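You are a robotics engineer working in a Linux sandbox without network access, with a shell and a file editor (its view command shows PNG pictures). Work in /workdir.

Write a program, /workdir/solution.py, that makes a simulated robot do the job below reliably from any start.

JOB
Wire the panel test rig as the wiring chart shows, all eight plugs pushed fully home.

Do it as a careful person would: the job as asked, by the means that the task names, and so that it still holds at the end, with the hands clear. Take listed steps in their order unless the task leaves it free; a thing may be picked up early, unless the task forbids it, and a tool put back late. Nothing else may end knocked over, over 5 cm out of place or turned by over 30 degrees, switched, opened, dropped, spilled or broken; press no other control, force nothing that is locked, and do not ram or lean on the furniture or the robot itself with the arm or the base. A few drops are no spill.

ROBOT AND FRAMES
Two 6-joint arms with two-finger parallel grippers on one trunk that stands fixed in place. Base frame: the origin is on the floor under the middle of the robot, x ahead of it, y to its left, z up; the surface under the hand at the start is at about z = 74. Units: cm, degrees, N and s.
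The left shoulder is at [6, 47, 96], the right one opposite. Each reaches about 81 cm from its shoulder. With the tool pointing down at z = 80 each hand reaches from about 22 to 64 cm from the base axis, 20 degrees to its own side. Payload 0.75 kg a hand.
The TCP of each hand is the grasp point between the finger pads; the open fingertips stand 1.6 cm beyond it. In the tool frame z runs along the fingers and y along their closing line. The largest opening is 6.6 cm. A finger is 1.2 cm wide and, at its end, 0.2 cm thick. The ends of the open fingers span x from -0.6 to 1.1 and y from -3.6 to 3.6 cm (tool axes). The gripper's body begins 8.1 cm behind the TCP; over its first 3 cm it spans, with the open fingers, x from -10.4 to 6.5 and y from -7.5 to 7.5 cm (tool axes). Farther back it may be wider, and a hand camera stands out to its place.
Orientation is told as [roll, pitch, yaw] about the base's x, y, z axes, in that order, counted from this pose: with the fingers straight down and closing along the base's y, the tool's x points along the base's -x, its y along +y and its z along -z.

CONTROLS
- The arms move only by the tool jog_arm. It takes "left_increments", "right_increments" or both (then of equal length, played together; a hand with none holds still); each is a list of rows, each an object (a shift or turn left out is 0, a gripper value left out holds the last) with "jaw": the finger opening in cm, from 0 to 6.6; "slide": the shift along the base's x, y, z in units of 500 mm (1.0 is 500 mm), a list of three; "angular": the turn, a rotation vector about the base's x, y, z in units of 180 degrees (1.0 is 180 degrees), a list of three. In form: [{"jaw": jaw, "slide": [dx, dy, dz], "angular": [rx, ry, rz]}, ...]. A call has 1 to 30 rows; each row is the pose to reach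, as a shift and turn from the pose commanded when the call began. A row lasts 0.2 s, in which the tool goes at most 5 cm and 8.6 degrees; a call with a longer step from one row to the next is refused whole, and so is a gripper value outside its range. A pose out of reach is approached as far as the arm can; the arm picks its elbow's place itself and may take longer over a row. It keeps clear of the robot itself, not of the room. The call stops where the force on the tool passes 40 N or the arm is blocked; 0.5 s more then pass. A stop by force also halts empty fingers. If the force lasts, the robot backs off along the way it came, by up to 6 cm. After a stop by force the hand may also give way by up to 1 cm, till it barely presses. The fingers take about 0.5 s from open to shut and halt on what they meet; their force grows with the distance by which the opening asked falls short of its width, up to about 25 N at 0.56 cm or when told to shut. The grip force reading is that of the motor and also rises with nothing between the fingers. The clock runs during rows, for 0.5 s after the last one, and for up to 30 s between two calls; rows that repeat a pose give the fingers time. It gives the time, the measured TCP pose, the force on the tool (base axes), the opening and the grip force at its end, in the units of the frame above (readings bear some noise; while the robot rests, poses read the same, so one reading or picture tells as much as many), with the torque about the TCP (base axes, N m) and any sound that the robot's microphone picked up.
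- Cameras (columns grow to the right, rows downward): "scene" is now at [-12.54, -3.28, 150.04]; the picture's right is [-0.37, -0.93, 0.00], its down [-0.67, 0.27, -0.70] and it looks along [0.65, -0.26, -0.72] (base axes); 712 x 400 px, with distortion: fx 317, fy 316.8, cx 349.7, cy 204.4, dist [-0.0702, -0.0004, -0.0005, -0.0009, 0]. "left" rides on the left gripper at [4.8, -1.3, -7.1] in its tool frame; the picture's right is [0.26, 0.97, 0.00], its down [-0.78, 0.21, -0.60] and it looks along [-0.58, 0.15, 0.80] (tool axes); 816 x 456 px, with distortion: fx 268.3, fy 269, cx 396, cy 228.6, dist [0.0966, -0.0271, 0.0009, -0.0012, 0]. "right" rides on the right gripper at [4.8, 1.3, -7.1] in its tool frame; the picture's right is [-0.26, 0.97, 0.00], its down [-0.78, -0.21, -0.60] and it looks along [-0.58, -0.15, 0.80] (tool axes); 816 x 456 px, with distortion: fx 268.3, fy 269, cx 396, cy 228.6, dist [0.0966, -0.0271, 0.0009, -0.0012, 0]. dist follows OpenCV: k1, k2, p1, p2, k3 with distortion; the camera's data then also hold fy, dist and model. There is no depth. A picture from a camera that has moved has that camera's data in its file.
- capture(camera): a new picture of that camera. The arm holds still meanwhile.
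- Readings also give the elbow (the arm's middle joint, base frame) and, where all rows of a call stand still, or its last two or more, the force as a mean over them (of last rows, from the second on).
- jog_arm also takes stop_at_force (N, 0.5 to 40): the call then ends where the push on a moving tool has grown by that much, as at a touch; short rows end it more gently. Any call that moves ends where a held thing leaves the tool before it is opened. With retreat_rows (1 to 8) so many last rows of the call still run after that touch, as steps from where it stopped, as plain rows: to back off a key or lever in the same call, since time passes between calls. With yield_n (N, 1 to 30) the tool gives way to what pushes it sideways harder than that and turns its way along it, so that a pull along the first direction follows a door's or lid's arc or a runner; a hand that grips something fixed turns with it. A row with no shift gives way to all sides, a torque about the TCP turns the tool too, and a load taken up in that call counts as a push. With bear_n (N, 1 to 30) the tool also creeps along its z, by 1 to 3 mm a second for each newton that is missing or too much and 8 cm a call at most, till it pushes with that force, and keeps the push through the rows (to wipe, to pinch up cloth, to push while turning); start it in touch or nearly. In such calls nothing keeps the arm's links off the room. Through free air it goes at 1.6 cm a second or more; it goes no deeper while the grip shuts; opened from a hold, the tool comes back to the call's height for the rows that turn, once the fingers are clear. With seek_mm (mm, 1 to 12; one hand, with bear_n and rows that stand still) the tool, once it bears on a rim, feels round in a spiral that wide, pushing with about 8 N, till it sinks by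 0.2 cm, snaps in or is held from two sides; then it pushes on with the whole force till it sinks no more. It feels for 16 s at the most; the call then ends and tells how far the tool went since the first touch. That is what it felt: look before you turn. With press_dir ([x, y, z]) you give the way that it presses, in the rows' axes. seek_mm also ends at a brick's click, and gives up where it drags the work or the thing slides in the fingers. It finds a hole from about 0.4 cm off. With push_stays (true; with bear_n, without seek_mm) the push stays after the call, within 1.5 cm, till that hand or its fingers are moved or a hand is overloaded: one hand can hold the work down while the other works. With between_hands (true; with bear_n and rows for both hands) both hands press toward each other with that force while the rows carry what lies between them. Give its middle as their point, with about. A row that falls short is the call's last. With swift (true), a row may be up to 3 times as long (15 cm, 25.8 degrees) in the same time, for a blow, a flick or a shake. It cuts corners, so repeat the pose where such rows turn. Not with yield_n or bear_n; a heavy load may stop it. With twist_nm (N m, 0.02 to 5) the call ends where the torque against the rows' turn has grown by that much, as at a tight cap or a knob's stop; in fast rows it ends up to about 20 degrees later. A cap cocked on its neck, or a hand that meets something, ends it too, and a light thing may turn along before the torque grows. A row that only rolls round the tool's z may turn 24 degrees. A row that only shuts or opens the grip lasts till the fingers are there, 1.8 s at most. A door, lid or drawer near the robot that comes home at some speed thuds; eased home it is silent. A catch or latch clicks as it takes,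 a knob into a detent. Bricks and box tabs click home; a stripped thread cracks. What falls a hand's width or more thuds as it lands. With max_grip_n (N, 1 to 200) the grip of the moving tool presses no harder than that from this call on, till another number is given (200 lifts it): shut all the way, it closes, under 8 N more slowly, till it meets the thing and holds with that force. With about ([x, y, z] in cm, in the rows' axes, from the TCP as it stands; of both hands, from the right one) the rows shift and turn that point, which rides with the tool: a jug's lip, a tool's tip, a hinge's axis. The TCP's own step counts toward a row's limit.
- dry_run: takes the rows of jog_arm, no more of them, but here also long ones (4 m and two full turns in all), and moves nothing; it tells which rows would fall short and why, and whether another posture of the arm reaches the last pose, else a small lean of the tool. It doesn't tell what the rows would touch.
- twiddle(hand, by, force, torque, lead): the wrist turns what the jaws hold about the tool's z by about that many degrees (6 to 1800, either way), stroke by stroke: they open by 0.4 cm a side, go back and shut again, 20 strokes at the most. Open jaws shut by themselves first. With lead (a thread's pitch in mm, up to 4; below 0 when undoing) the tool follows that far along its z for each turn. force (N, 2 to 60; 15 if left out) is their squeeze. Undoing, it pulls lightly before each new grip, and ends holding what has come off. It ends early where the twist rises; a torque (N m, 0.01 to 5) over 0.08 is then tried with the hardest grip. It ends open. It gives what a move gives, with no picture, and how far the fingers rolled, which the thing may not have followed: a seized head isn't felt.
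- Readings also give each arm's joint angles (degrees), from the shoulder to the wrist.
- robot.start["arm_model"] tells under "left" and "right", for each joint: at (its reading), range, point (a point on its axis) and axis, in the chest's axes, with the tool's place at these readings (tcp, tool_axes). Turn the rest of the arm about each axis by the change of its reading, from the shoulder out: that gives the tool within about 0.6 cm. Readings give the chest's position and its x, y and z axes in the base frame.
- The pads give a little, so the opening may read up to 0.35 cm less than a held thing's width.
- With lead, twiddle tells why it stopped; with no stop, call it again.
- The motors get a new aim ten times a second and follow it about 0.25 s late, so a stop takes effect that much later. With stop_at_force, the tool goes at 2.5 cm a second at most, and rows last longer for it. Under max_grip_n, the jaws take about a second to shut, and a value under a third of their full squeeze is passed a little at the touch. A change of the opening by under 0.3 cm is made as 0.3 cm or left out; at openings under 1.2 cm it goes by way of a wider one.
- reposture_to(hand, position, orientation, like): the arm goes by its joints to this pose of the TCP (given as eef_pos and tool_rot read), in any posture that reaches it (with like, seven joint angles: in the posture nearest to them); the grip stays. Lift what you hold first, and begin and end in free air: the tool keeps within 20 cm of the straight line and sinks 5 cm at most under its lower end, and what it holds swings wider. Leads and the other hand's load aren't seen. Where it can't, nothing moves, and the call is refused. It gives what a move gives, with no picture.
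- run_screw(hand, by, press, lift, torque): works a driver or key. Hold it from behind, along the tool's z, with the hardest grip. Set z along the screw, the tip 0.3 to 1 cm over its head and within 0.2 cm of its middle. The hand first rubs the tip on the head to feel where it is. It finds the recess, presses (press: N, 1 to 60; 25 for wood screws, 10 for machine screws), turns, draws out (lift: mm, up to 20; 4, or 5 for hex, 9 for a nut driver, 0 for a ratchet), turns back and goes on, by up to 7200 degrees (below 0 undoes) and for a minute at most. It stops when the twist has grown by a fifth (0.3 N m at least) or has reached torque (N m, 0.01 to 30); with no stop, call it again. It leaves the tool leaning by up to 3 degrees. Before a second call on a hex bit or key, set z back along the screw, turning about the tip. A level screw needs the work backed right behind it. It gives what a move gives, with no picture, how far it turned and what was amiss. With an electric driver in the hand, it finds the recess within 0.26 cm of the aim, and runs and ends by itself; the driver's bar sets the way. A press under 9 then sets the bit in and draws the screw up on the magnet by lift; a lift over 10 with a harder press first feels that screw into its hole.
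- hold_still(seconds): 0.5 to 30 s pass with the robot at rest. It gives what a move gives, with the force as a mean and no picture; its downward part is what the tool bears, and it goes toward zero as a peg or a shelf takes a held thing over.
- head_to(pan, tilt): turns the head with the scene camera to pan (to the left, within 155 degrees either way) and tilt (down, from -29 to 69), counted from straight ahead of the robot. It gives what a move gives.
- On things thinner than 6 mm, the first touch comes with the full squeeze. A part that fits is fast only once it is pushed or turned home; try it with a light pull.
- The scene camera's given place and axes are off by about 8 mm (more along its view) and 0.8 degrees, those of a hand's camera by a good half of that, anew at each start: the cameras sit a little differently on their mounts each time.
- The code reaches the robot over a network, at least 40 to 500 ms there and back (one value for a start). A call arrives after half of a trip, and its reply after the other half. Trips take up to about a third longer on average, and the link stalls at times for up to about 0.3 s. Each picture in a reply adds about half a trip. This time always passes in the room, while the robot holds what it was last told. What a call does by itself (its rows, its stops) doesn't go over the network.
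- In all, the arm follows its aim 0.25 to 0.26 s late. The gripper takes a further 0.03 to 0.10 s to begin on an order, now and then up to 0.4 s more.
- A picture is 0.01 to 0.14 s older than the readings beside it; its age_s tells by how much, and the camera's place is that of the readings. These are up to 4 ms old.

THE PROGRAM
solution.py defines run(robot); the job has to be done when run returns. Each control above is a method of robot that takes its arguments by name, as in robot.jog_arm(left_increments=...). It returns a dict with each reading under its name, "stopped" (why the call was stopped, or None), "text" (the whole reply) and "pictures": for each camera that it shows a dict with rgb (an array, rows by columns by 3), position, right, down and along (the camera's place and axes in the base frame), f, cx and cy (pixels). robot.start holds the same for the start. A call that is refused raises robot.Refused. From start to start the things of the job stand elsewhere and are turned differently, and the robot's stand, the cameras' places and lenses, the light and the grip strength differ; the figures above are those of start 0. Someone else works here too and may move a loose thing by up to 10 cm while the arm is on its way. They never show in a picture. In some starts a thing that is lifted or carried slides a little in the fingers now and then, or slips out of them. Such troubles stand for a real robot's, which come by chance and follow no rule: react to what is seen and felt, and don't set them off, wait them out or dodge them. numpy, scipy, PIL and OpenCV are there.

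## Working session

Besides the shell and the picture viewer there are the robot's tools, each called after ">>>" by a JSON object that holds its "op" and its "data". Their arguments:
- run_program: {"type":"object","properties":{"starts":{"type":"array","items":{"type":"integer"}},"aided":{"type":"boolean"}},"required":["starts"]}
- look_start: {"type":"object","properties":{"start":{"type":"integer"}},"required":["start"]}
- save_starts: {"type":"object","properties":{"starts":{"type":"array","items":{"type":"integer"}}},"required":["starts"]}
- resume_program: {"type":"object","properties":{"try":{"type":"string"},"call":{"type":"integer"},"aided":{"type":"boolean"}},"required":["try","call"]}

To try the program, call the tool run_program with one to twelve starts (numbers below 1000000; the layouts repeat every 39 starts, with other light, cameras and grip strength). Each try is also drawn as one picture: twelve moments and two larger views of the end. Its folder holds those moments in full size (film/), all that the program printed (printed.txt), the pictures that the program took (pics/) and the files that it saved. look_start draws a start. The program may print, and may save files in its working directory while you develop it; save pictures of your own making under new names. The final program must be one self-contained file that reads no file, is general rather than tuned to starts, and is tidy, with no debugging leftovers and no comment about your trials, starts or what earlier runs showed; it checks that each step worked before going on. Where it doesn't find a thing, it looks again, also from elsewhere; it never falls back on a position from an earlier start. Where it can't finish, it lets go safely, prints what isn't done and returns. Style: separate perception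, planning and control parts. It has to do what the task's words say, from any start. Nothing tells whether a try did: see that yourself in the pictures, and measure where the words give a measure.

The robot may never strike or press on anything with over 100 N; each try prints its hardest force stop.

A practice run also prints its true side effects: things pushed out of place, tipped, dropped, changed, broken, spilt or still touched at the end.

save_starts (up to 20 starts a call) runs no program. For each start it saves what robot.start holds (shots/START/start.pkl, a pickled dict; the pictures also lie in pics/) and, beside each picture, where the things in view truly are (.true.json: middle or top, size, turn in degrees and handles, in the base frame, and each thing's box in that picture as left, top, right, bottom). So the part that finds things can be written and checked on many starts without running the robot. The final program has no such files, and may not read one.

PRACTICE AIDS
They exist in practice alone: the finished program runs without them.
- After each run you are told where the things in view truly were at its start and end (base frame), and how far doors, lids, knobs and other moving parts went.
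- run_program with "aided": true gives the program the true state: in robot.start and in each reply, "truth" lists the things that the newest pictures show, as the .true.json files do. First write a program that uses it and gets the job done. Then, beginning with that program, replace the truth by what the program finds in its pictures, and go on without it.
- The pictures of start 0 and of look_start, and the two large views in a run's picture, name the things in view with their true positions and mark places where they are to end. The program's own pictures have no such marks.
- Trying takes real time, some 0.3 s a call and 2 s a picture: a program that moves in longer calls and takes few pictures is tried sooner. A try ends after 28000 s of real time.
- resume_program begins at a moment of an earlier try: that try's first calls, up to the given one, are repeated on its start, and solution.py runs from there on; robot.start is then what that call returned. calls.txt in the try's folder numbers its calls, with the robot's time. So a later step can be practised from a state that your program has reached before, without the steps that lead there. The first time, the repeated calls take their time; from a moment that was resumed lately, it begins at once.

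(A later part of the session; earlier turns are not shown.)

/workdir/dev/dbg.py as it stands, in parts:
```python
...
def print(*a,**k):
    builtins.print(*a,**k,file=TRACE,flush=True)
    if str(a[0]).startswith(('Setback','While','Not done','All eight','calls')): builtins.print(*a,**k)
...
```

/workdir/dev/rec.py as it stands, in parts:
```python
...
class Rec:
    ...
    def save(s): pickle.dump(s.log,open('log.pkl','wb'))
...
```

>>> {"op": "run_program", "data": {"starts": [114,115,116,117,118,119,120,121], "aided": false}}

```text
start 114: the program ran to its end; ended at 623 s after 368 calls; force stops 0; side effects: none; picture: runs/027_start114/film.png
truly, at the start (base frame, cm): blue signal lead middle [39.6, 4.8, 75.3]; blue plug middle [49.9, 8.9, 75.6], turned -92.0 degrees; blue plug middle [49.6, -0.1, 75.6], turned -92.0 degrees; red power lead middle [39.0, -13.3, 75.3]; red plug middle [49.4, -9.1, 75.6], turned -92.0 degrees; red plug middle [49.1, -18.1, 75.6], turned -92.0 degrees; white lamp lead middle [38.5, -31.2, 75.3]; white plug middle [48.8, -27.1, 75.6], turned -92.0 degrees; white plug middle [48.5, -36.1, 75.6], turned -92.0 degrees; yellow keypad lead middle [38.0, -49.2, 75.3]; yellow plug middle [48.5, -45.1, 75.6], turned -92.0 degrees; yellow plug middle [48.3, -54.1, 75.6], turned -92.0 degrees; panel test rig middle [47.9, -22.5, 78.3], turned -92.0 degrees; wiring chart middle [78.3, -19.8, 87.3], turned -88.0 degrees
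truly, at the end (base frame, cm): blue signal lead middle [45.4, -32.6, 76.5]; blue plug middle [55.4, -24.6, 78.2], turned -92.0 degrees; blue plug middle [54.9, -40.7, 78.2], turned -93.0 degrees; red power lead middle [46.5, -4.2, 76.5]; red plug middle [56.3, 4.7, 78.2], turned -91.0 degrees; red plug middle [55.8, -13.7, 78.2], turned -92.0 degrees; white lamp lead middle [45.4, -38.3, 76.6]; white plug middle [55.3, -29.9, 78.2], turned -92.0 degrees; white plug middle [54.7, -47.7, 78.1], turned -92.0 degrees; yellow keypad lead middle [45.9, -11.8, 76.6]; yellow plug middle [56.3, -5.3, 78.2], turned -92.0 degrees; yellow plug middle [55.9, -18.9, 78.2], turned -92.0 degrees; panel test rig middle [48.0, -22.5, 78.3], turned -92.0 degrees
All eight plugs are home.

start 115: the program ran to its end; ended at 623 s after 373 calls; force stops 0; side effects: none; picture: runs/027_start115/film.png
truly, at the start (base frame, cm): blue signal lead middle [33.7, 19.5, 75.3]; blue plug middle [43.8, 24.0, 75.6], turned -90.0 degrees; blue plug middle [43.8, 15.0, 75.6], turned -90.0 degrees; red power lead middle [33.7, 1.5, 75.3]; red plug middle [43.9, 6.0, 75.6], turned -90.0 degrees; red plug middle [43.9, -3.0, 75.6], turned -90.0 degrees; white lamp lead middle [33.7, -16.5, 75.3]; white plug middle [43.8, -12.0, 75.6], turned -90.0 degrees; white plug middle [43.8, -21.0, 75.6], turned -90.0 degrees; yellow keypad lead middle [33.7, -34.5, 75.3]; yellow plug middle [44.1, -30.0, 75.6], turned -90.0 degrees; yellow plug middle [44.1, -39.0, 75.6], turned -90.0 degrees; panel test rig middle [42.8, -7.5, 78.3], turned -90.0 degrees; wiring chart middle [74.1, 1.4, 87.3], turned -79.0 degrees
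truly, at the end (base frame, cm): blue signal lead middle [40.8, -17.5, 76.5]; blue plug middle [50.5, -9.3, 78.2], turned -90.0 degrees; blue plug middle [50.5, -25.4, 78.2], turned -92.0 degrees; red power lead middle [41.1, 10.9, 76.4]; red plug middle [50.6, 20.0, 78.2], turned -89.0 degrees; red plug middle [50.6, 1.5, 78.2], turned -90.0 degrees; white lamp lead middle [40.9, -23.3, 76.6]; white plug middle [50.5, -14.7, 78.2], turned -90.0 degrees; white plug middle [50.5, -32.5, 78.2], turned -90.0 degrees; yellow keypad lead middle [40.7, 3.4, 76.5]; yellow plug middle [50.9, 10.0, 78.2], turned -90.0 degrees; yellow plug middle [50.8, -3.7, 78.2], turned -90.0 degrees; panel test rig middle [43.0, -7.4, 78.3], turned -90.0 degrees
All eight plugs are home.

start 116: the program ran to its end; ended at 654 s after 397 calls; force stops 1, the hardest at 40 N; side effects: none; picture: runs/027_start116/film.png
truly, at the start (base frame, cm): blue signal lead middle [38.7, 4.5, 75.3]; blue plug middle [48.8, 9.0, 75.6], turned -90.0 degrees; blue plug middle [48.8, 0.0, 75.6], turned -90.0 degrees; red power lead middle [38.7, -13.5, 75.3]; red plug middle [48.9, -9.0, 75.6], turned -90.0 degrees; red plug middle [48.9, -18.0, 75.6], turned -90.0 degrees; white lamp lead middle [38.7, -31.5, 75.3]; white plug middle [48.9, -27.0, 75.6], turned -90.0 degrees; white plug middle [48.9, -36.0, 75.6], turned -90.0 degrees; yellow keypad lead middle [38.7, -49.5, 75.3]; yellow plug middle [49.1, -45.0, 75.6], turned -90.0 degrees; yellow plug middle [49.1, -54.0, 75.6], turned -90.0 degrees; panel test rig middle [47.8, -22.5, 78.3], turned -90.0 degrees
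truly, at the end (base frame, cm): blue signal lead middle [46.1, -32.6, 76.5]; blue plug middle [55.9, -24.3, 78.2], turned -90.0 degrees; blue plug middle [55.8, -40.4, 78.2], turned -91.0 degrees; red power lead middle [46.5, -4.1, 76.5]; red plug middle [56.0, 5.0, 78.2], turned -89.0 degrees; red plug middle [56.0, -13.4, 78.2], turned -91.0 degrees; white lamp lead middle [46.2, -38.3, 76.8]; white plug middle [55.9, -29.7, 78.2], turned -90.0 degrees; white plug middle [55.8, -47.4, 78.3], turned -90.0 degrees; yellow keypad lead middle [46.1, -11.8, 76.6]; yellow plug middle [56.3, -5.0, 78.2], turned -90.0 degrees; yellow plug middle [56.2, -18.6, 78.2], turned -90.0 degrees; panel test rig middle [48.4, -22.4, 78.3], turned -90.0 degrees
All eight plugs are home.

start 117: the program ran to its end; ended at 612 s after 366 calls; force stops 0; side effects: none; picture: runs/027_start117/film.png
truly, at the start (base frame, cm): blue signal lead middle [40.0, 5.8, 75.3]; blue plug middle [50.2, 10.2, 75.6], turned -90.0 degrees; blue plug middle [50.2, 1.2, 75.6], turned -90.0 degrees; red power lead middle [40.0, -12.3, 75.3]; red plug middle [50.2, -7.8, 75.6], turned -90.0 degrees; red plug middle [50.2, -16.8, 75.6], turned -90.0 degrees; white lamp lead middle [40.0, -30.2, 75.3]; white plug middle [50.1, -25.8, 75.6], turned -90.0 degrees; white plug middle [50.1, -34.8, 75.6], turned -90.0 degrees; yellow keypad lead middle [39.9, -48.2, 75.3]; yellow plug middle [50.4, -43.8, 75.6], turned -90.0 degrees; yellow plug middle [50.4, -52.8, 75.6], turned -90.0 degrees; panel test rig middle [49.1, -21.3, 78.3], turned -90.0 degrees
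truly, at the end (base frame, cm): blue signal lead middle [46.9, -31.4, 76.5]; blue plug middle [56.7, -23.1, 78.2], turned -90.0 degrees; blue plug middle [56.6, -39.2, 78.2], turned -92.0 degrees; red power lead middle [47.2, -3.1, 76.4]; red plug middle [56.7, 6.2, 78.2], turned -90.0 degrees; red plug middle [56.7, -12.3, 78.2], turned -90.0 degrees; white lamp lead middle [47.0, -37.1, 76.6]; white plug middle [56.7, -28.5, 78.2], turned -90.0 degrees; white plug middle [56.7, -46.3, 78.2], turned -90.0 degrees; yellow keypad lead middle [46.8, -10.6, 76.7]; yellow plug middle [56.9, -3.8, 78.2], turned -90.0 degrees; yellow plug middle [56.9, -17.5, 78.2], turned -90.0 degrees; panel test rig middle [49.1, -21.3, 78.3], turned -90.0 degrees
All eight plugs are home.

start 118: the program ran to its end; ended at 666 s after 366 calls; force stops 0; side effects: none; picture: runs/027_start118/film.png
truly, at the start (base frame, cm): blue signal lead middle [34.5, 20.3, 75.3]; blue plug middle [44.9, 24.4, 75.6], turned -92.0 degrees; blue plug middle [44.5, 15.4, 75.6], turned -92.0 degrees; red power lead middle [33.9, 2.3, 75.3]; red plug middle [44.2, 6.5, 75.6], turned -92.0 degrees; red plug middle [43.9, -2.5, 75.6], turned -92.0 degrees; white lamp lead middle [33.3, -15.7, 75.3]; white plug middle [43.6, -11.5, 75.6], turned -92.0 degrees; white plug middle [43.3, -20.5, 75.6], turned -92.0 degrees; yellow keypad lead middle [32.6, -33.6, 75.3]; yellow plug middle [43.2, -29.5, 75.6], turned -92.0 degrees; yellow plug middle [42.9, -38.5, 75.6], turned -92.0 degrees; panel test rig middle [42.7, -7.0, 78.3], turned -92.0 degrees; wiring chart middle [74.1, -2.9, 87.3], turned -84.0 degrees
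truly, at the end (base frame, cm): blue signal lead middle [40.6, -16.9, 76.5]; blue plug middle [50.7, -9.0, 78.2], turned -93.0 degrees; blue plug middle [49.9, -25.2, 78.2], turned -93.0 degrees; red power lead middle [42.1, 11.6, 76.4]; red plug middle [52.0, 20.2, 78.2], turned -91.0 degrees; red plug middle [51.2, 1.8, 78.2], turned -93.0 degrees; white lamp lead middle [40.4, -22.6, 76.7]; white plug middle [50.4, -14.4, 78.2], turned -93.0 degrees; white plug middle [49.6, -32.2, 78.2], turned -93.0 degrees; yellow keypad lead middle [41.4, 3.8, 76.5]; yellow plug middle [51.8, 10.3, 78.2], turned -93.0 degrees; yellow plug middle [51.2, -3.4, 78.2], turned -93.0 degrees; panel test rig middle [43.2, -6.9, 78.3], turned -93.0 degrees
All eight plugs are home.

start 119: the program ran to its end; ended at 694 s after 401 calls; force stops 0; side effects: none; picture: runs/027_start119/film.png
truly, at the start (base frame, cm): blue signal lead middle [28.7, 24.5, 75.3]; blue plug middle [38.8, 29.0, 75.6], turned -90.0 degrees; blue plug middle [38.8, 20.0, 75.6], turned -90.0 degrees; red power lead middle [28.7, 6.5, 75.3]; red plug middle [38.9, 11.0, 75.6], turned -90.0 degrees; red plug middle [38.9, 2.0, 75.6], turned -90.0 degrees; white lamp lead middle [28.7, -11.5, 75.3]; white plug middle [38.9, -7.0, 75.6], turned -90.0 degrees; white plug middle [38.9, -16.0, 75.6], turned -90.0 degrees; yellow keypad lead middle [28.7, -29.5, 75.3]; yellow plug middle [39.1, -25.0, 75.6], turned -90.0 degrees; yellow plug middle [39.1, -34.0, 75.6], turned -90.0 degrees; panel test rig middle [37.8, -2.5, 78.3], turned -90.0 degrees; wiring chart middle [67.6, 2.0, 87.3], turned -86.0 degrees
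truly, at the end (base frame, cm): blue signal lead middle [36.0, -12.3, 76.4]; blue plug middle [45.8, -4.2, 78.2], turned -91.0 degrees; blue plug middle [45.7, -20.4, 78.2], turned -91.0 degrees; red power lead middle [36.5, 15.9, 76.4]; red plug middle [46.1, 25.0, 78.2], turned -89.0 degrees; red plug middle [46.0, 6.6, 78.2], turned -91.0 degrees; white lamp lead middle [36.0, -18.0, 76.7]; white plug middle [45.8, -9.6, 78.1], turned -91.0 degrees; white plug middle [45.6, -27.4, 78.2], turned -91.0 degrees; yellow keypad lead middle [36.0, 8.3, 76.5]; yellow plug middle [46.2, 15.1, 78.2], turned -90.0 degrees; yellow plug middle [46.1, 1.4, 78.2], turned -91.0 degrees; panel test rig middle [38.3, -2.3, 78.3], turned -91.0 degrees
Setback: the white plug has slid in the fingers.
All eight plugs are home.

start 120: the program ran to its end; ended at 580 s after 340 calls; force stops 0; side effects: none; picture: runs/027_start120/film.png
truly, at the start (base frame, cm): blue signal lead middle [38.7, 4.5, 75.3]; blue plug middle [48.8, 9.0, 75.6], turned -90.0 degrees; blue plug middle [48.8, 0.0, 75.6], turned -90.0 degrees; red power lead middle [38.7, -13.5, 75.3]; red plug middle [48.9, -9.0, 75.6], turned -90.0 degrees; red plug middle [48.9, -18.0, 75.6], turned -90.0 degrees; white lamp lead middle [38.7, -31.5, 75.3]; white plug middle [48.8, -27.0, 75.6], turned -90.0 degrees; white plug middle [48.8, -36.0, 75.6], turned -90.0 degrees; yellow keypad lead middle [38.7, -49.5, 75.3]; yellow plug middle [49.1, -45.0, 75.6], turned -90.0 degrees; yellow plug middle [49.1, -54.0, 75.6], turned -90.0 degrees; panel test rig middle [47.8, -22.5, 78.3], turned -90.0 degrees
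truly, at the end (base frame, cm): blue signal lead middle [45.6, -32.7, 76.5]; blue plug middle [55.4, -24.3, 78.2], turned -90.0 degrees; blue plug middle [55.4, -40.5, 78.2], turned -90.0 degrees; red power lead middle [45.9, -4.2, 76.5]; red plug middle [55.4, -13.5, 78.2], turned -90.0 degrees; white lamp lead middle [45.8, -38.4, 76.6]; white plug middle [55.4, -29.7, 78.2], turned -90.0 degrees; white plug middle [55.4, -47.5, 78.2], turned -90.0 degrees; yellow keypad lead middle [45.4, -11.9, 76.6]; yellow plug middle [55.6, -5.0, 78.2], turned -90.0 degrees; yellow plug middle [55.6, -18.7, 78.2], turned -90.0 degrees; panel test rig middle [47.8, -22.5, 78.3], turned -90.0 degrees
All eight plugs are home.

start 121: the program ran to its end; ended at 615 s after 359 calls; force stops 0; side effects: none; picture: runs/027_start121/film.png
truly, at the start (base frame, cm): blue signal lead middle [28.5, 20.5, 75.3]; blue plug middle [38.8, 24.7, 75.6], turned -92.0 degrees; blue plug middle [38.6, 15.7, 75.6], turned -91.0 degrees; red power lead middle [28.1, 2.5, 75.3]; red plug middle [38.4, 6.7, 75.6], turned -92.0 degrees; red plug middle [38.1, -2.3, 75.6], turned -91.0 degrees; white lamp lead middle [27.6, -15.5, 75.3]; white plug middle [37.9, -11.3, 75.6], turned -92.0 degrees; white plug middle [37.6, -20.3, 75.6], turned -92.0 degrees; yellow keypad lead middle [27.1, -33.5, 75.3]; yellow plug middle [37.6, -29.3, 75.6], turned -92.0 degrees; yellow plug middle [37.4, -38.3, 75.6], turned -91.0 degrees; panel test rig middle [36.9, -6.7, 78.3], turned -92.0 degrees; wiring chart middle [67.4, -5.3, 87.3], turned -88.0 degrees
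truly, at the end (base frame, cm): blue signal lead middle [34.5, -16.9, 76.5]; blue plug middle [44.4, -8.8, 78.2], turned -89.0 degrees; blue plug middle [44.0, -24.9, 78.2], turned -92.0 degrees; red power lead middle [35.5, 11.5, 76.4]; red plug middle [45.3, 20.5, 78.2], turned -90.0 degrees; red plug middle [44.8, 2.1, 78.2], turned -92.0 degrees; white lamp lead middle [34.5, -22.6, 76.8]; white plug middle [44.3, -14.1, 78.2], turned -91.0 degrees; white plug middle [43.8, -31.9, 78.3], turned -92.0 degrees; yellow keypad lead middle [34.9, 4.1, 76.5]; yellow plug middle [45.3, 10.5, 78.2], turned -91.0 degrees; yellow plug middle [44.9, -3.1, 78.2], turned -92.0 degrees; panel test rig middle [37.0, -6.7, 78.3], turned -92.0 degrees
All eight plugs are home.
```

```bash
cd /workdir && ls runs/027_start120/pics | tail -40; ls runs/027_start120/film; grep -v -E "^[0-9]+ [0-9.]+ s (jog_arm|capture)$" runs/027_start116/calls.txt; cat runs/027_start116/printed.txt
```

```text
285_right.json
285_right.png
292_right.json
292_right.png
308_right.json
308_right.png
310_left.json
310_left.png
311_right.json
311_right.png
313_right.json
313_right.png
321_right.json
321_right.png
336_right.json
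336_right.png
338_left.json
338_left.png
339_right.json
339_right.png
341_right.json
341_right.png
348_right.json
348_right.png
363_right.json
363_right.png
366_right.json
366_right.png
370_right.json
370_right.png
373_right.json
373_right.png
376_right.json
376_right.png
379_right.json
379_right.png
383_right.json
383_right.png
386_right.json
386_right.png
00_0s.png
01_32s.png
02_54s.png
03_89s.png
04_114s.png
05_142s.png
06_178s.png
07_226s.png
08_281s.png
09_390s.png
10_482s.png
11_580s.png
All eight plugs are home.
```

View /workdir/runs/027_start120/film.png

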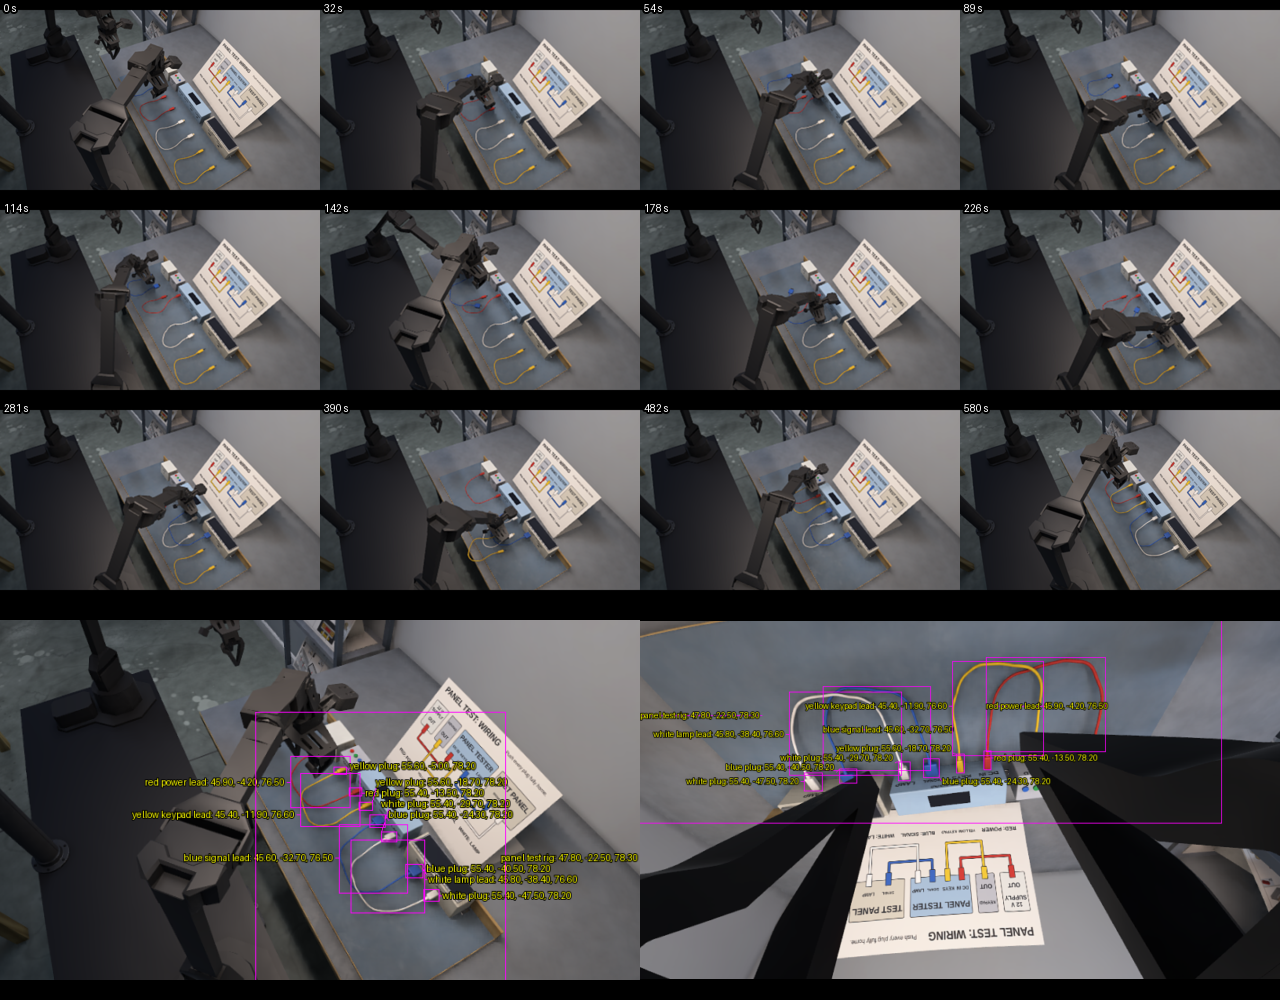

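```bash
cd /workdir && ls runs/027_start120/pics | grep png | tail -12 && python3 -c "
from PIL import Image
import glob
fs=sorted(glob.glob('runs/027_start120/pics/*.png'))[-8:]
W=Image.new('RGB',(816*2,456*4))
for i,f in enumerate(fs): W.paste(Image.open(f).convert('RGB'),((i%2)*816,(i//2)*456))
W.save('dev/chk120.png')
print(fs)"
```

```text
338_left.png
339_right.png
341_right.png
348_right.png
363_right.png
366_right.png
370_right.png
373_right.png
376_right.png
379_right.png
383_right.png
386_right.png
['runs/027_start120/pics/363_right.png', 'runs/027_start120/pics/366_right.png', 'runs/027_start120/pics/370_right.png', 'runs/027_start120/pics/373_right.png', 'runs/027_start120/pics/376_right.png', 'runs/027_start120/pics/379_right.png', 'runs/027_start120/pics/383_right.png', 'runs/027_start120/pics/386_right.png']
```

View /workdir/dev/chk120.png

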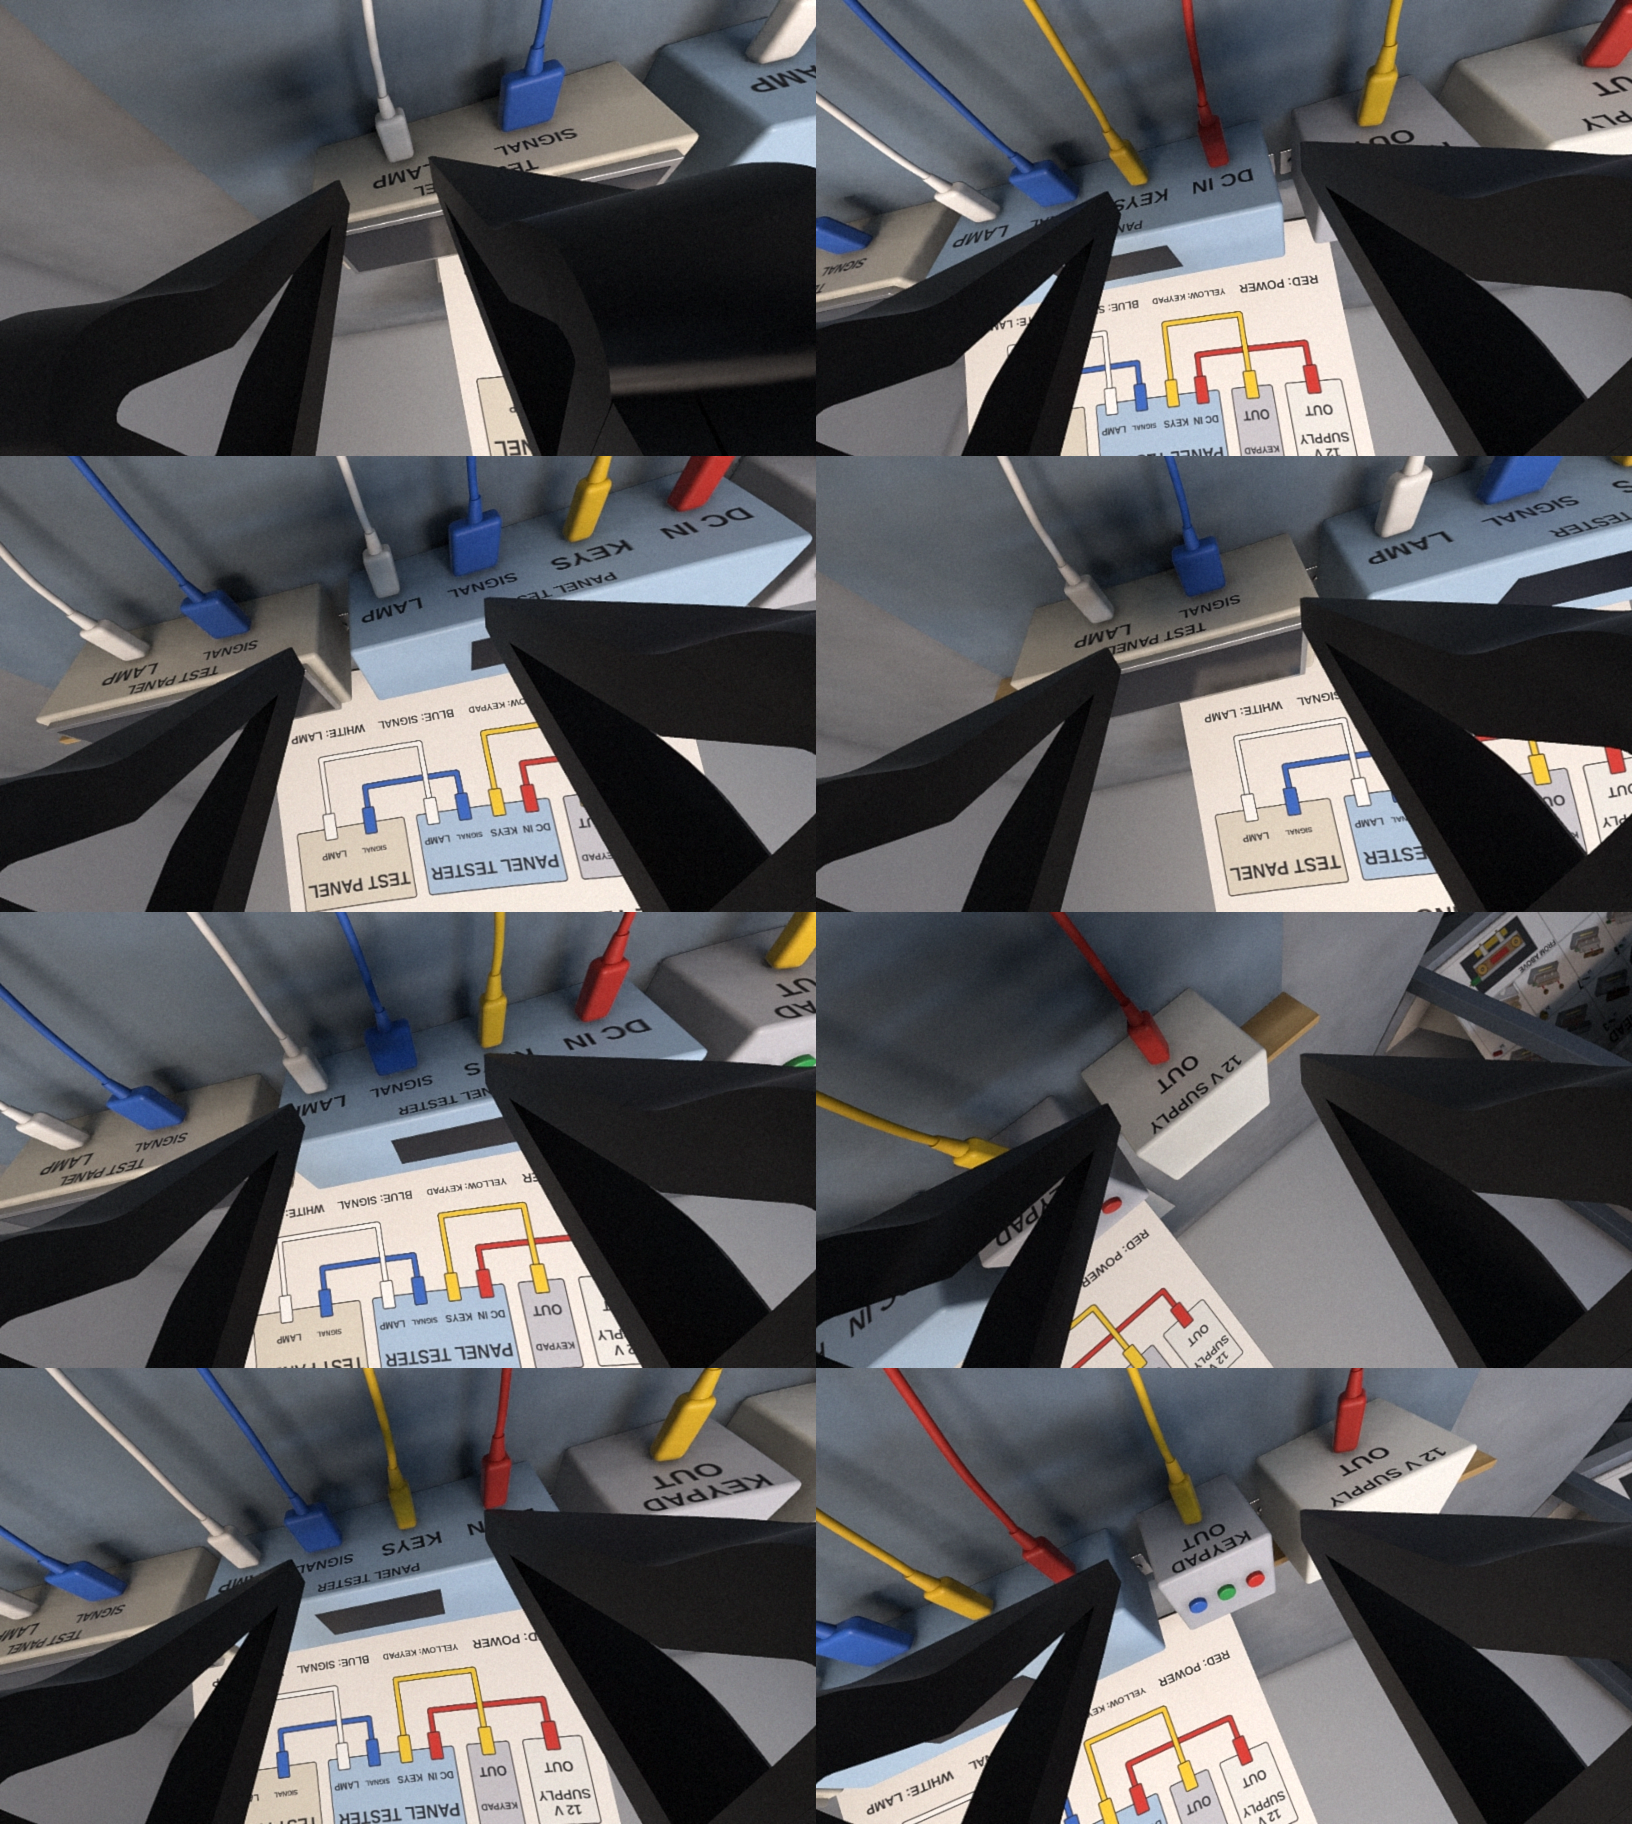

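>>> {"op": "run_program", "data": {"starts": [122,123,124,125,126,127,128,129], "aided": false}}

```text
start 122: the program ran to its end; ended at 600 s after 331 calls; force stops 0; side effects: none; picture: runs/028_start122/film.png
truly, at the start (base frame, cm): blue signal lead middle [30.3, 15.9, 75.3]; blue plug middle [40.5, 20.4, 75.6], turned -90.0 degrees; blue plug middle [40.5, 11.4, 75.6], turned -90.0 degrees; red power lead middle [30.3, -2.1, 75.3]; red plug middle [40.5, 2.4, 75.6], turned -90.0 degrees; red plug middle [40.5, -6.6, 75.6], turned -90.0 degrees; white lamp lead middle [30.2, -20.1, 75.3]; white plug middle [40.4, -15.6, 75.6], turned -90.0 degrees; white plug middle [40.4, -24.6, 75.6], turned -90.0 degrees; yellow keypad lead middle [30.2, -38.1, 75.3]; yellow plug middle [40.6, -33.6, 75.6], turned -90.0 degrees; yellow plug middle [40.6, -42.6, 75.6], turned -90.0 degrees; panel test rig middle [39.4, -11.1, 78.3], turned -90.0 degrees; wiring chart middle [69.1, -5.6, 87.3], turned -96.0 degrees
truly, at the end (base frame, cm): blue signal lead middle [37.2, -21.2, 76.5]; blue plug middle [47.0, -12.9, 78.2], turned -90.0 degrees; blue plug middle [46.9, -29.1, 78.2], turned -90.0 degrees; red power lead middle [37.5, 7.1, 76.4]; red plug middle [47.1, 16.4, 78.2], turned -90.0 degrees; red plug middle [47.0, -2.1, 78.2], turned -90.0 degrees; white lamp lead middle [37.3, -27.0, 76.7]; white plug middle [47.0, -18.3, 78.2], turned -90.0 degrees; white plug middle [46.9, -36.1, 78.2], turned -90.0 degrees; yellow keypad lead middle [37.1, -0.4, 76.7]; yellow plug middle [47.3, 6.4, 78.2], turned -90.0 degrees; yellow plug middle [47.3, -7.3, 78.2], turned -90.0 degrees; panel test rig middle [39.4, -11.1, 78.3],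 turned -90.0 degrees
All eight plugs are home.

start 123: the program ran to its end; ended at 634 s after 342 calls; force stops 0; side effects: none; picture: runs/028_start123/film.png
truly, at the start (base frame, cm): blue signal lead middle [38.3, 5.2, 75.3]; blue plug middle [48.5, 9.5, 75.6], turned -91.0 degrees; blue plug middle [48.4, 0.5, 75.6], turned -91.0 degrees; red power lead middle [38.0, -12.9, 75.3]; red plug middle [48.3, -8.5, 75.6], turned -91.0 degrees; red plug middle [48.2, -17.5, 75.6], turned -91.0 degrees; white lamp lead middle [37.8, -30.8, 75.3]; white plug middle [48.0, -26.5, 75.6], turned -91.0 degrees; white plug middle [47.9, -35.5, 75.6], turned -91.0 degrees; yellow keypad lead middle [37.5, -48.8, 75.3]; yellow plug middle [48.0, -44.5, 75.6], turned -91.0 degrees; yellow plug middle [47.9, -53.5, 75.6], turned -91.0 degrees; panel test rig middle [47.0, -22.0, 78.3], turned -91.0 degrees; wiring chart middle [77.6, -27.1, 87.3], turned -83.0 degrees
truly, at the end (base frame, cm): blue signal lead middle [44.7, -32.3, 76.5]; blue plug middle [54.6, -23.9, 78.2], turned -91.0 degrees; blue plug middle [54.3, -40.1, 78.2], turned -90.0 degrees; red power lead middle [45.4, -3.6, 76.5]; red plug middle [55.0, 5.4, 78.2], turned -90.0 degrees; red plug middle [54.8, -13.1, 78.2], turned -91.0 degrees; white lamp lead middle [44.8, -37.8, 76.6]; white plug middle [54.5, -29.3, 78.2], turned -91.0 degrees; white plug middle [54.3, -47.1, 78.2], turned -91.0 degrees; yellow keypad lead middle [44.9, -11.3, 76.6]; yellow plug middle [55.1, -4.6, 78.2], turned -91.0 degrees; yellow plug middle [54.9, -18.3, 78.2], turned -91.0 degrees; panel test rig middle [47.1, -22.0, 78.3], turned -91.0 degrees
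All eight plugs are home.

start 124: the program ran to its end; ended at 677 s after 355 calls; force stops 0; side effects: none; picture: runs/028_start124/film.png
truly, at the start (base frame, cm): blue signal lead middle [24.9, 11.0, 75.3]; blue plug middle [35.1, 15.4, 75.6], turned -91.0 degrees; blue plug middle [35.0, 6.4, 75.6], turned -91.0 degrees; red power lead middle [24.7, -7.0, 75.3]; red plug middle [34.9, -2.6, 75.6], turned -91.0 degrees; red plug middle [34.8, -11.6, 75.6], turned -91.0 degrees; white lamp lead middle [24.5, -25.0, 75.3]; white plug middle [34.7, -20.6, 75.6], turned -91.0 degrees; white plug middle [34.6, -29.6, 75.6], turned -91.0 degrees; yellow keypad lead middle [24.2, -43.0, 75.3]; yellow plug middle [34.7, -38.6, 75.6], turned -91.0 degrees; yellow plug middle [34.6, -47.6, 75.6], turned -91.0 degrees; panel test rig middle [33.7, -16.1, 78.3], turned -91.0 degrees; wiring chart middle [62.7, -22.2, 87.3], turned -92.0 degrees
truly, at the end (base frame, cm): blue signal lead middle [31.4, -26.2, 76.4]; blue plug middle [41.3, -18.0, 78.2], turned -91.0 degrees; blue plug middle [41.1, -34.2, 78.2], turned -91.0 degrees; red power lead middle [32.0, 2.1, 76.4]; red plug middle [41.6, 11.3, 78.2], turned -90.0 degrees; red plug middle [41.4, -7.2, 78.2], turned -91.0 degrees; white lamp lead middle [31.5, -32.0, 76.8]; white plug middle [41.2, -23.4, 78.2], turned -91.0 degrees; white plug middle [41.0, -41.2, 78.3], turned -91.0 degrees; yellow keypad lead middle [31.5, -5.2, 76.6]; yellow plug middle [41.8, 1.3, 78.2], turned -91.0 degrees; yellow plug middle [41.6, -12.4, 78.2], turned -91.0 degrees; panel test rig middle [33.8, -16.1, 78.3], turned -91.0 degrees
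All eight plugs are home.

start 125: the program ran to its end; ended at 593 s after 363 calls; force stops 0; side effects: none; picture: runs/028_start125/film.png
truly, at the start (base frame, cm): blue signal lead middle [37.8, 4.9, 75.3]; blue plug middle [48.0, 9.5, 75.6], turned -89.0 degrees; blue plug middle [48.1, 0.5, 75.6], turned -89.0 degrees; red power lead middle [38.1, -13.2, 75.3]; red plug middle [48.2, -8.5, 75.6], turned -89.0 degrees; red plug middle [48.4, -17.5, 75.6], turned -89.0 degrees; white lamp lead middle [38.4, -31.1, 75.3]; white plug middle [48.5, -26.5, 75.6], turned -89.0 degrees; white plug middle [48.6, -35.5, 75.6], turned -89.0 degrees; yellow keypad lead middle [38.6, -49.1, 75.3]; yellow plug middle [49.0, -44.5, 75.6], turned -89.0 degrees; yellow plug middle [49.1, -53.5, 75.6], turned -89.0 degrees; panel test rig middle [47.4, -22.0, 78.3], turned -89.0 degrees
truly, at the end (base frame, cm): blue signal lead middle [45.3, -32.1, 76.5]; blue plug middle [55.0, -23.7, 78.2], turned -89.0 degrees; blue plug middle [55.2, -39.8, 78.2], turned -91.0 degrees; red power lead middle [45.2, -3.7, 76.5]; red plug middle [54.6, 5.6, 78.2], turned -89.0 degrees; red plug middle [54.9, -12.9, 78.2], turned -89.0 degrees; white lamp lead middle [45.6, -38.0, 76.6]; white plug middle [55.1, -29.1, 78.2], turned -89.0 degrees; white plug middle [55.3, -46.9, 78.2], turned -89.0 degrees; yellow keypad lead middle [44.9, -11.5, 76.6]; yellow plug middle [55.0, -4.4, 78.2], turned -89.0 degrees; yellow plug middle [55.2, -18.1, 78.2], turned -89.0 degrees; panel test rig middle [47.4, -22.0, 78.3], turned -89.0 degrees
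All eight plugs are home.

start 126: the program ran to its end; ended at 651 s after 369 calls; force stops 0; side effects: none; picture: runs/028_start126/film.png
truly, at the start (base frame, cm): blue signal lead middle [29.8, 6.2, 75.3]; blue plug middle [40.2, 10.2, 75.6], turned -93.0 degrees; blue plug middle [39.7, 1.2, 75.6], turned -93.0 degrees; red power lead middle [28.9, -11.8, 75.3]; red plug middle [39.3, -7.8, 75.6], turned -93.0 degrees; red plug middle [38.8, -16.8, 75.6], turned -93.0 degrees; white lamp lead middle [28.0, -29.8, 75.3]; white plug middle [38.4, -25.8, 75.6], turned -93.0 degrees; white plug middle [37.9, -34.8, 75.6], turned -93.0 degrees; yellow keypad lead middle [27.0, -47.7, 75.3]; yellow plug middle [37.7, -43.8, 75.6], turned -93.0 degrees; yellow plug middle [37.2, -52.8, 75.6], turned -93.0 degrees; panel test rig middle [37.5, -21.3, 78.3], turned -93.0 degrees; wiring chart middle [68.4, -26.4, 87.3], turned -88.0 degrees
truly, at the end (base frame, cm): blue signal lead middle [35.7, -30.9, 76.5]; blue plug middle [46.1, -23.4, 78.2], turned -93.0 degrees; blue plug middle [44.9, -39.5, 78.2], turned -94.0 degrees; red power lead middle [38.2, -2.6, 76.5]; red plug middle [48.4, 5.8, 78.2], turned -94.0 degrees; red plug middle [47.0, -12.6, 78.2], turned -95.0 degrees; white lamp lead middle [35.4, -36.7, 76.8]; white plug middle [45.7, -28.7, 78.2], turned -94.0 degrees; white plug middle [44.3, -46.5, 78.3], turned -94.0 degrees; yellow keypad lead middle [37.2, -10.3, 76.5]; yellow plug middle [47.8, -4.1, 78.2], turned -94.0 degrees; yellow plug middle [46.8, -17.8, 78.2], turned -95.0 degrees; panel test rig middle [38.7, -21.0, 78.3], turned -94.0 degrees
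All eight plugs are home.

start 127: the program ran to its end; ended at 583 s after 349 calls; force stops 0; side effects: none; picture: runs/028_start127/film.png
truly, at the start (base frame, cm): blue signal lead middle [30.2, 11.1, 75.3]; blue plug middle [40.5, 15.2, 75.6], turned -92.0 degrees; blue plug middle [40.2, 6.3, 75.6], turned -92.0 degrees; red power lead middle [29.7, -7.0, 75.3]; red plug middle [40.0, -2.7, 75.6], turned -92.0 degrees; red plug middle [39.7, -11.7, 75.6], turned -92.0 degrees; white lamp lead middle [29.1, -24.9, 75.3]; white plug middle [39.4, -20.7, 75.6], turned -92.0 degrees; white plug middle [39.2, -29.7, 75.6], turned -92.0 degrees; yellow keypad lead middle [28.6, -42.9, 75.3]; yellow plug middle [39.2, -38.7, 75.6], turned -92.0 degrees; yellow plug middle [38.9, -47.7, 75.6], turned -92.0 degrees; panel test rig middle [38.5, -16.2, 78.3], turned -92.0 degrees
truly, at the end (base frame, cm): blue signal lead middle [36.1, -26.2, 76.5]; blue plug middle [46.1, -18.3, 78.2], turned -92.0 degrees; blue plug middle [45.6, -34.4, 78.2], turned -92.0 degrees; red power lead middle [37.1, 2.0, 76.4]; red plug middle [46.9, 11.0, 78.2], turned -91.0 degrees; red plug middle [46.4, -7.4, 78.2], turned -92.0 degrees; white lamp lead middle [36.0, -32.1, 76.6]; white plug middle [45.9, -23.6, 78.2], turned -92.0 degrees; white plug middle [45.4, -41.4, 78.2], turned -92.0 degrees; yellow keypad lead middle [36.5, -5.5, 76.6]; yellow plug middle [46.9, 1.1, 78.2], turned -92.0 degrees; yellow plug middle [46.5, -12.6, 78.2], turned -92.0 degrees; panel test rig middle [38.6, -16.2, 78.3], turned -92.0 degrees
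All eight plugs are home.

start 128: the program ran to its end; ended at 649 s after 360 calls; force stops 0; side effects: none; picture: runs/028_start128/film.png
truly, at the start (base frame, cm): blue signal lead middle [23.7, 14.5, 75.3]; blue plug middle [33.8, 19.0, 75.6], turned -90.0 degrees; blue plug middle [33.8, 10.0, 75.6], turned -90.0 degrees; red power lead middle [23.7, -3.5, 75.3]; red plug middle [33.9, 1.0, 75.6], turned -90.0 degrees; red plug middle [33.9, -8.0, 75.6], turned -90.0 degrees; white lamp lead middle [23.7, -21.5, 75.3]; white plug middle [33.8, -17.0, 75.6], turned -90.0 degrees; white plug middle [33.8, -26.0, 75.6], turned -90.0 degrees; yellow keypad lead middle [23.7, -39.5, 75.3]; yellow plug middle [34.1, -35.0, 75.6], turned -90.0 degrees; yellow plug middle [34.1, -44.0, 75.6], turned -90.0 degrees; panel test rig middle [32.8, -12.5, 78.3], turned -90.0 degrees; wiring chart middle [60.8, -21.2, 87.3], turned -92.0 degrees
truly, at the end (base frame, cm): blue signal lead middle [30.6, -22.5, 76.5]; blue plug middle [40.4, -14.3, 78.2], turned -90.0 degrees; blue plug middle [40.4, -30.5, 78.2], turned -91.0 degrees; red power lead middle [30.9, 5.7, 76.4]; red plug middle [40.4, 15.0, 78.2], turned -90.0 degrees; red plug middle [40.4, -3.5, 78.2], turned -90.0 degrees; white lamp lead middle [30.8, -28.4, 76.7]; white plug middle [40.4, -19.7, 78.2], turned -90.0 degrees; white plug middle [40.4, -37.5, 78.2], turned -90.0 degrees; yellow keypad lead middle [30.5, -1.7, 76.6]; yellow plug middle [40.6, 5.0, 78.2], turned -90.0 degrees; yellow plug middle [40.6, -8.7, 78.2], turned -90.0 degrees; panel test rig middle [32.9, -12.5, 78.3], turned -90.0 degrees; wiring chart middle [60.8, -21.2, 87.3], turned -92.0 degrees
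All eight plugs are home.

start 129: the program ran to its end; ended at 694 s after 388 calls; force stops 0; side effects: none; picture: runs/028_start129/film.png
truly, at the start (base frame, cm): blue signal lead middle [29.2, 16.2, 75.3]; blue plug middle [39.5, 20.5, 75.6], turned -91.0 degrees; blue plug middle [39.3, 11.5, 75.6], turned -91.0 degrees; red power lead middle [28.8, -1.8, 75.3]; red plug middle [39.1, 2.5, 75.6], turned -91.0 degrees; red plug middle [38.9, -6.5, 75.6], turned -91.0 degrees; white lamp lead middle [28.4, -19.8, 75.3]; white plug middle [38.7, -15.5, 75.6], turned -91.0 degrees; white plug middle [38.5, -24.5, 75.6], turned -91.0 degrees; yellow keypad lead middle [28.1, -37.8, 75.3]; yellow plug middle [38.6, -33.5, 75.6], turned -91.0 degrees; yellow plug middle [38.4, -42.5, 75.6], turned -91.0 degrees; panel test rig middle [37.8, -11.0, 78.3], turned -91.0 degrees; wiring chart middle [67.3, -15.1, 87.3], turned -88.0 degrees
truly, at the end (base frame, cm): blue signal lead middle [36.0, -21.0, 76.5]; blue plug middle [45.9, -13.1, 78.2], turned -91.0 degrees; blue plug middle [45.6, -29.2, 78.2], turned -93.0 degrees; red power lead middle [36.5, 7.1, 76.4]; red plug middle [46.2, 16.2, 78.2], turned -90.0 degrees; red plug middle [46.0, -2.3, 78.2], turned -91.0 degrees; white lamp lead middle [36.1, -27.2, 76.8]; white plug middle [45.8, -18.5, 78.2], turned -90.0 degrees; white plug middle [45.6, -36.3, 78.3], turned -90.0 degrees; yellow keypad lead middle [36.1, -0.4, 76.7]; yellow plug middle [46.3, 6.2, 78.2], turned -90.0 degrees; yellow plug middle [46.2, -7.5, 78.2], turned -91.0 degrees; panel test rig middle [38.3, -11.2, 78.3], turned -91.0 degrees
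All eight plugs are home.
```

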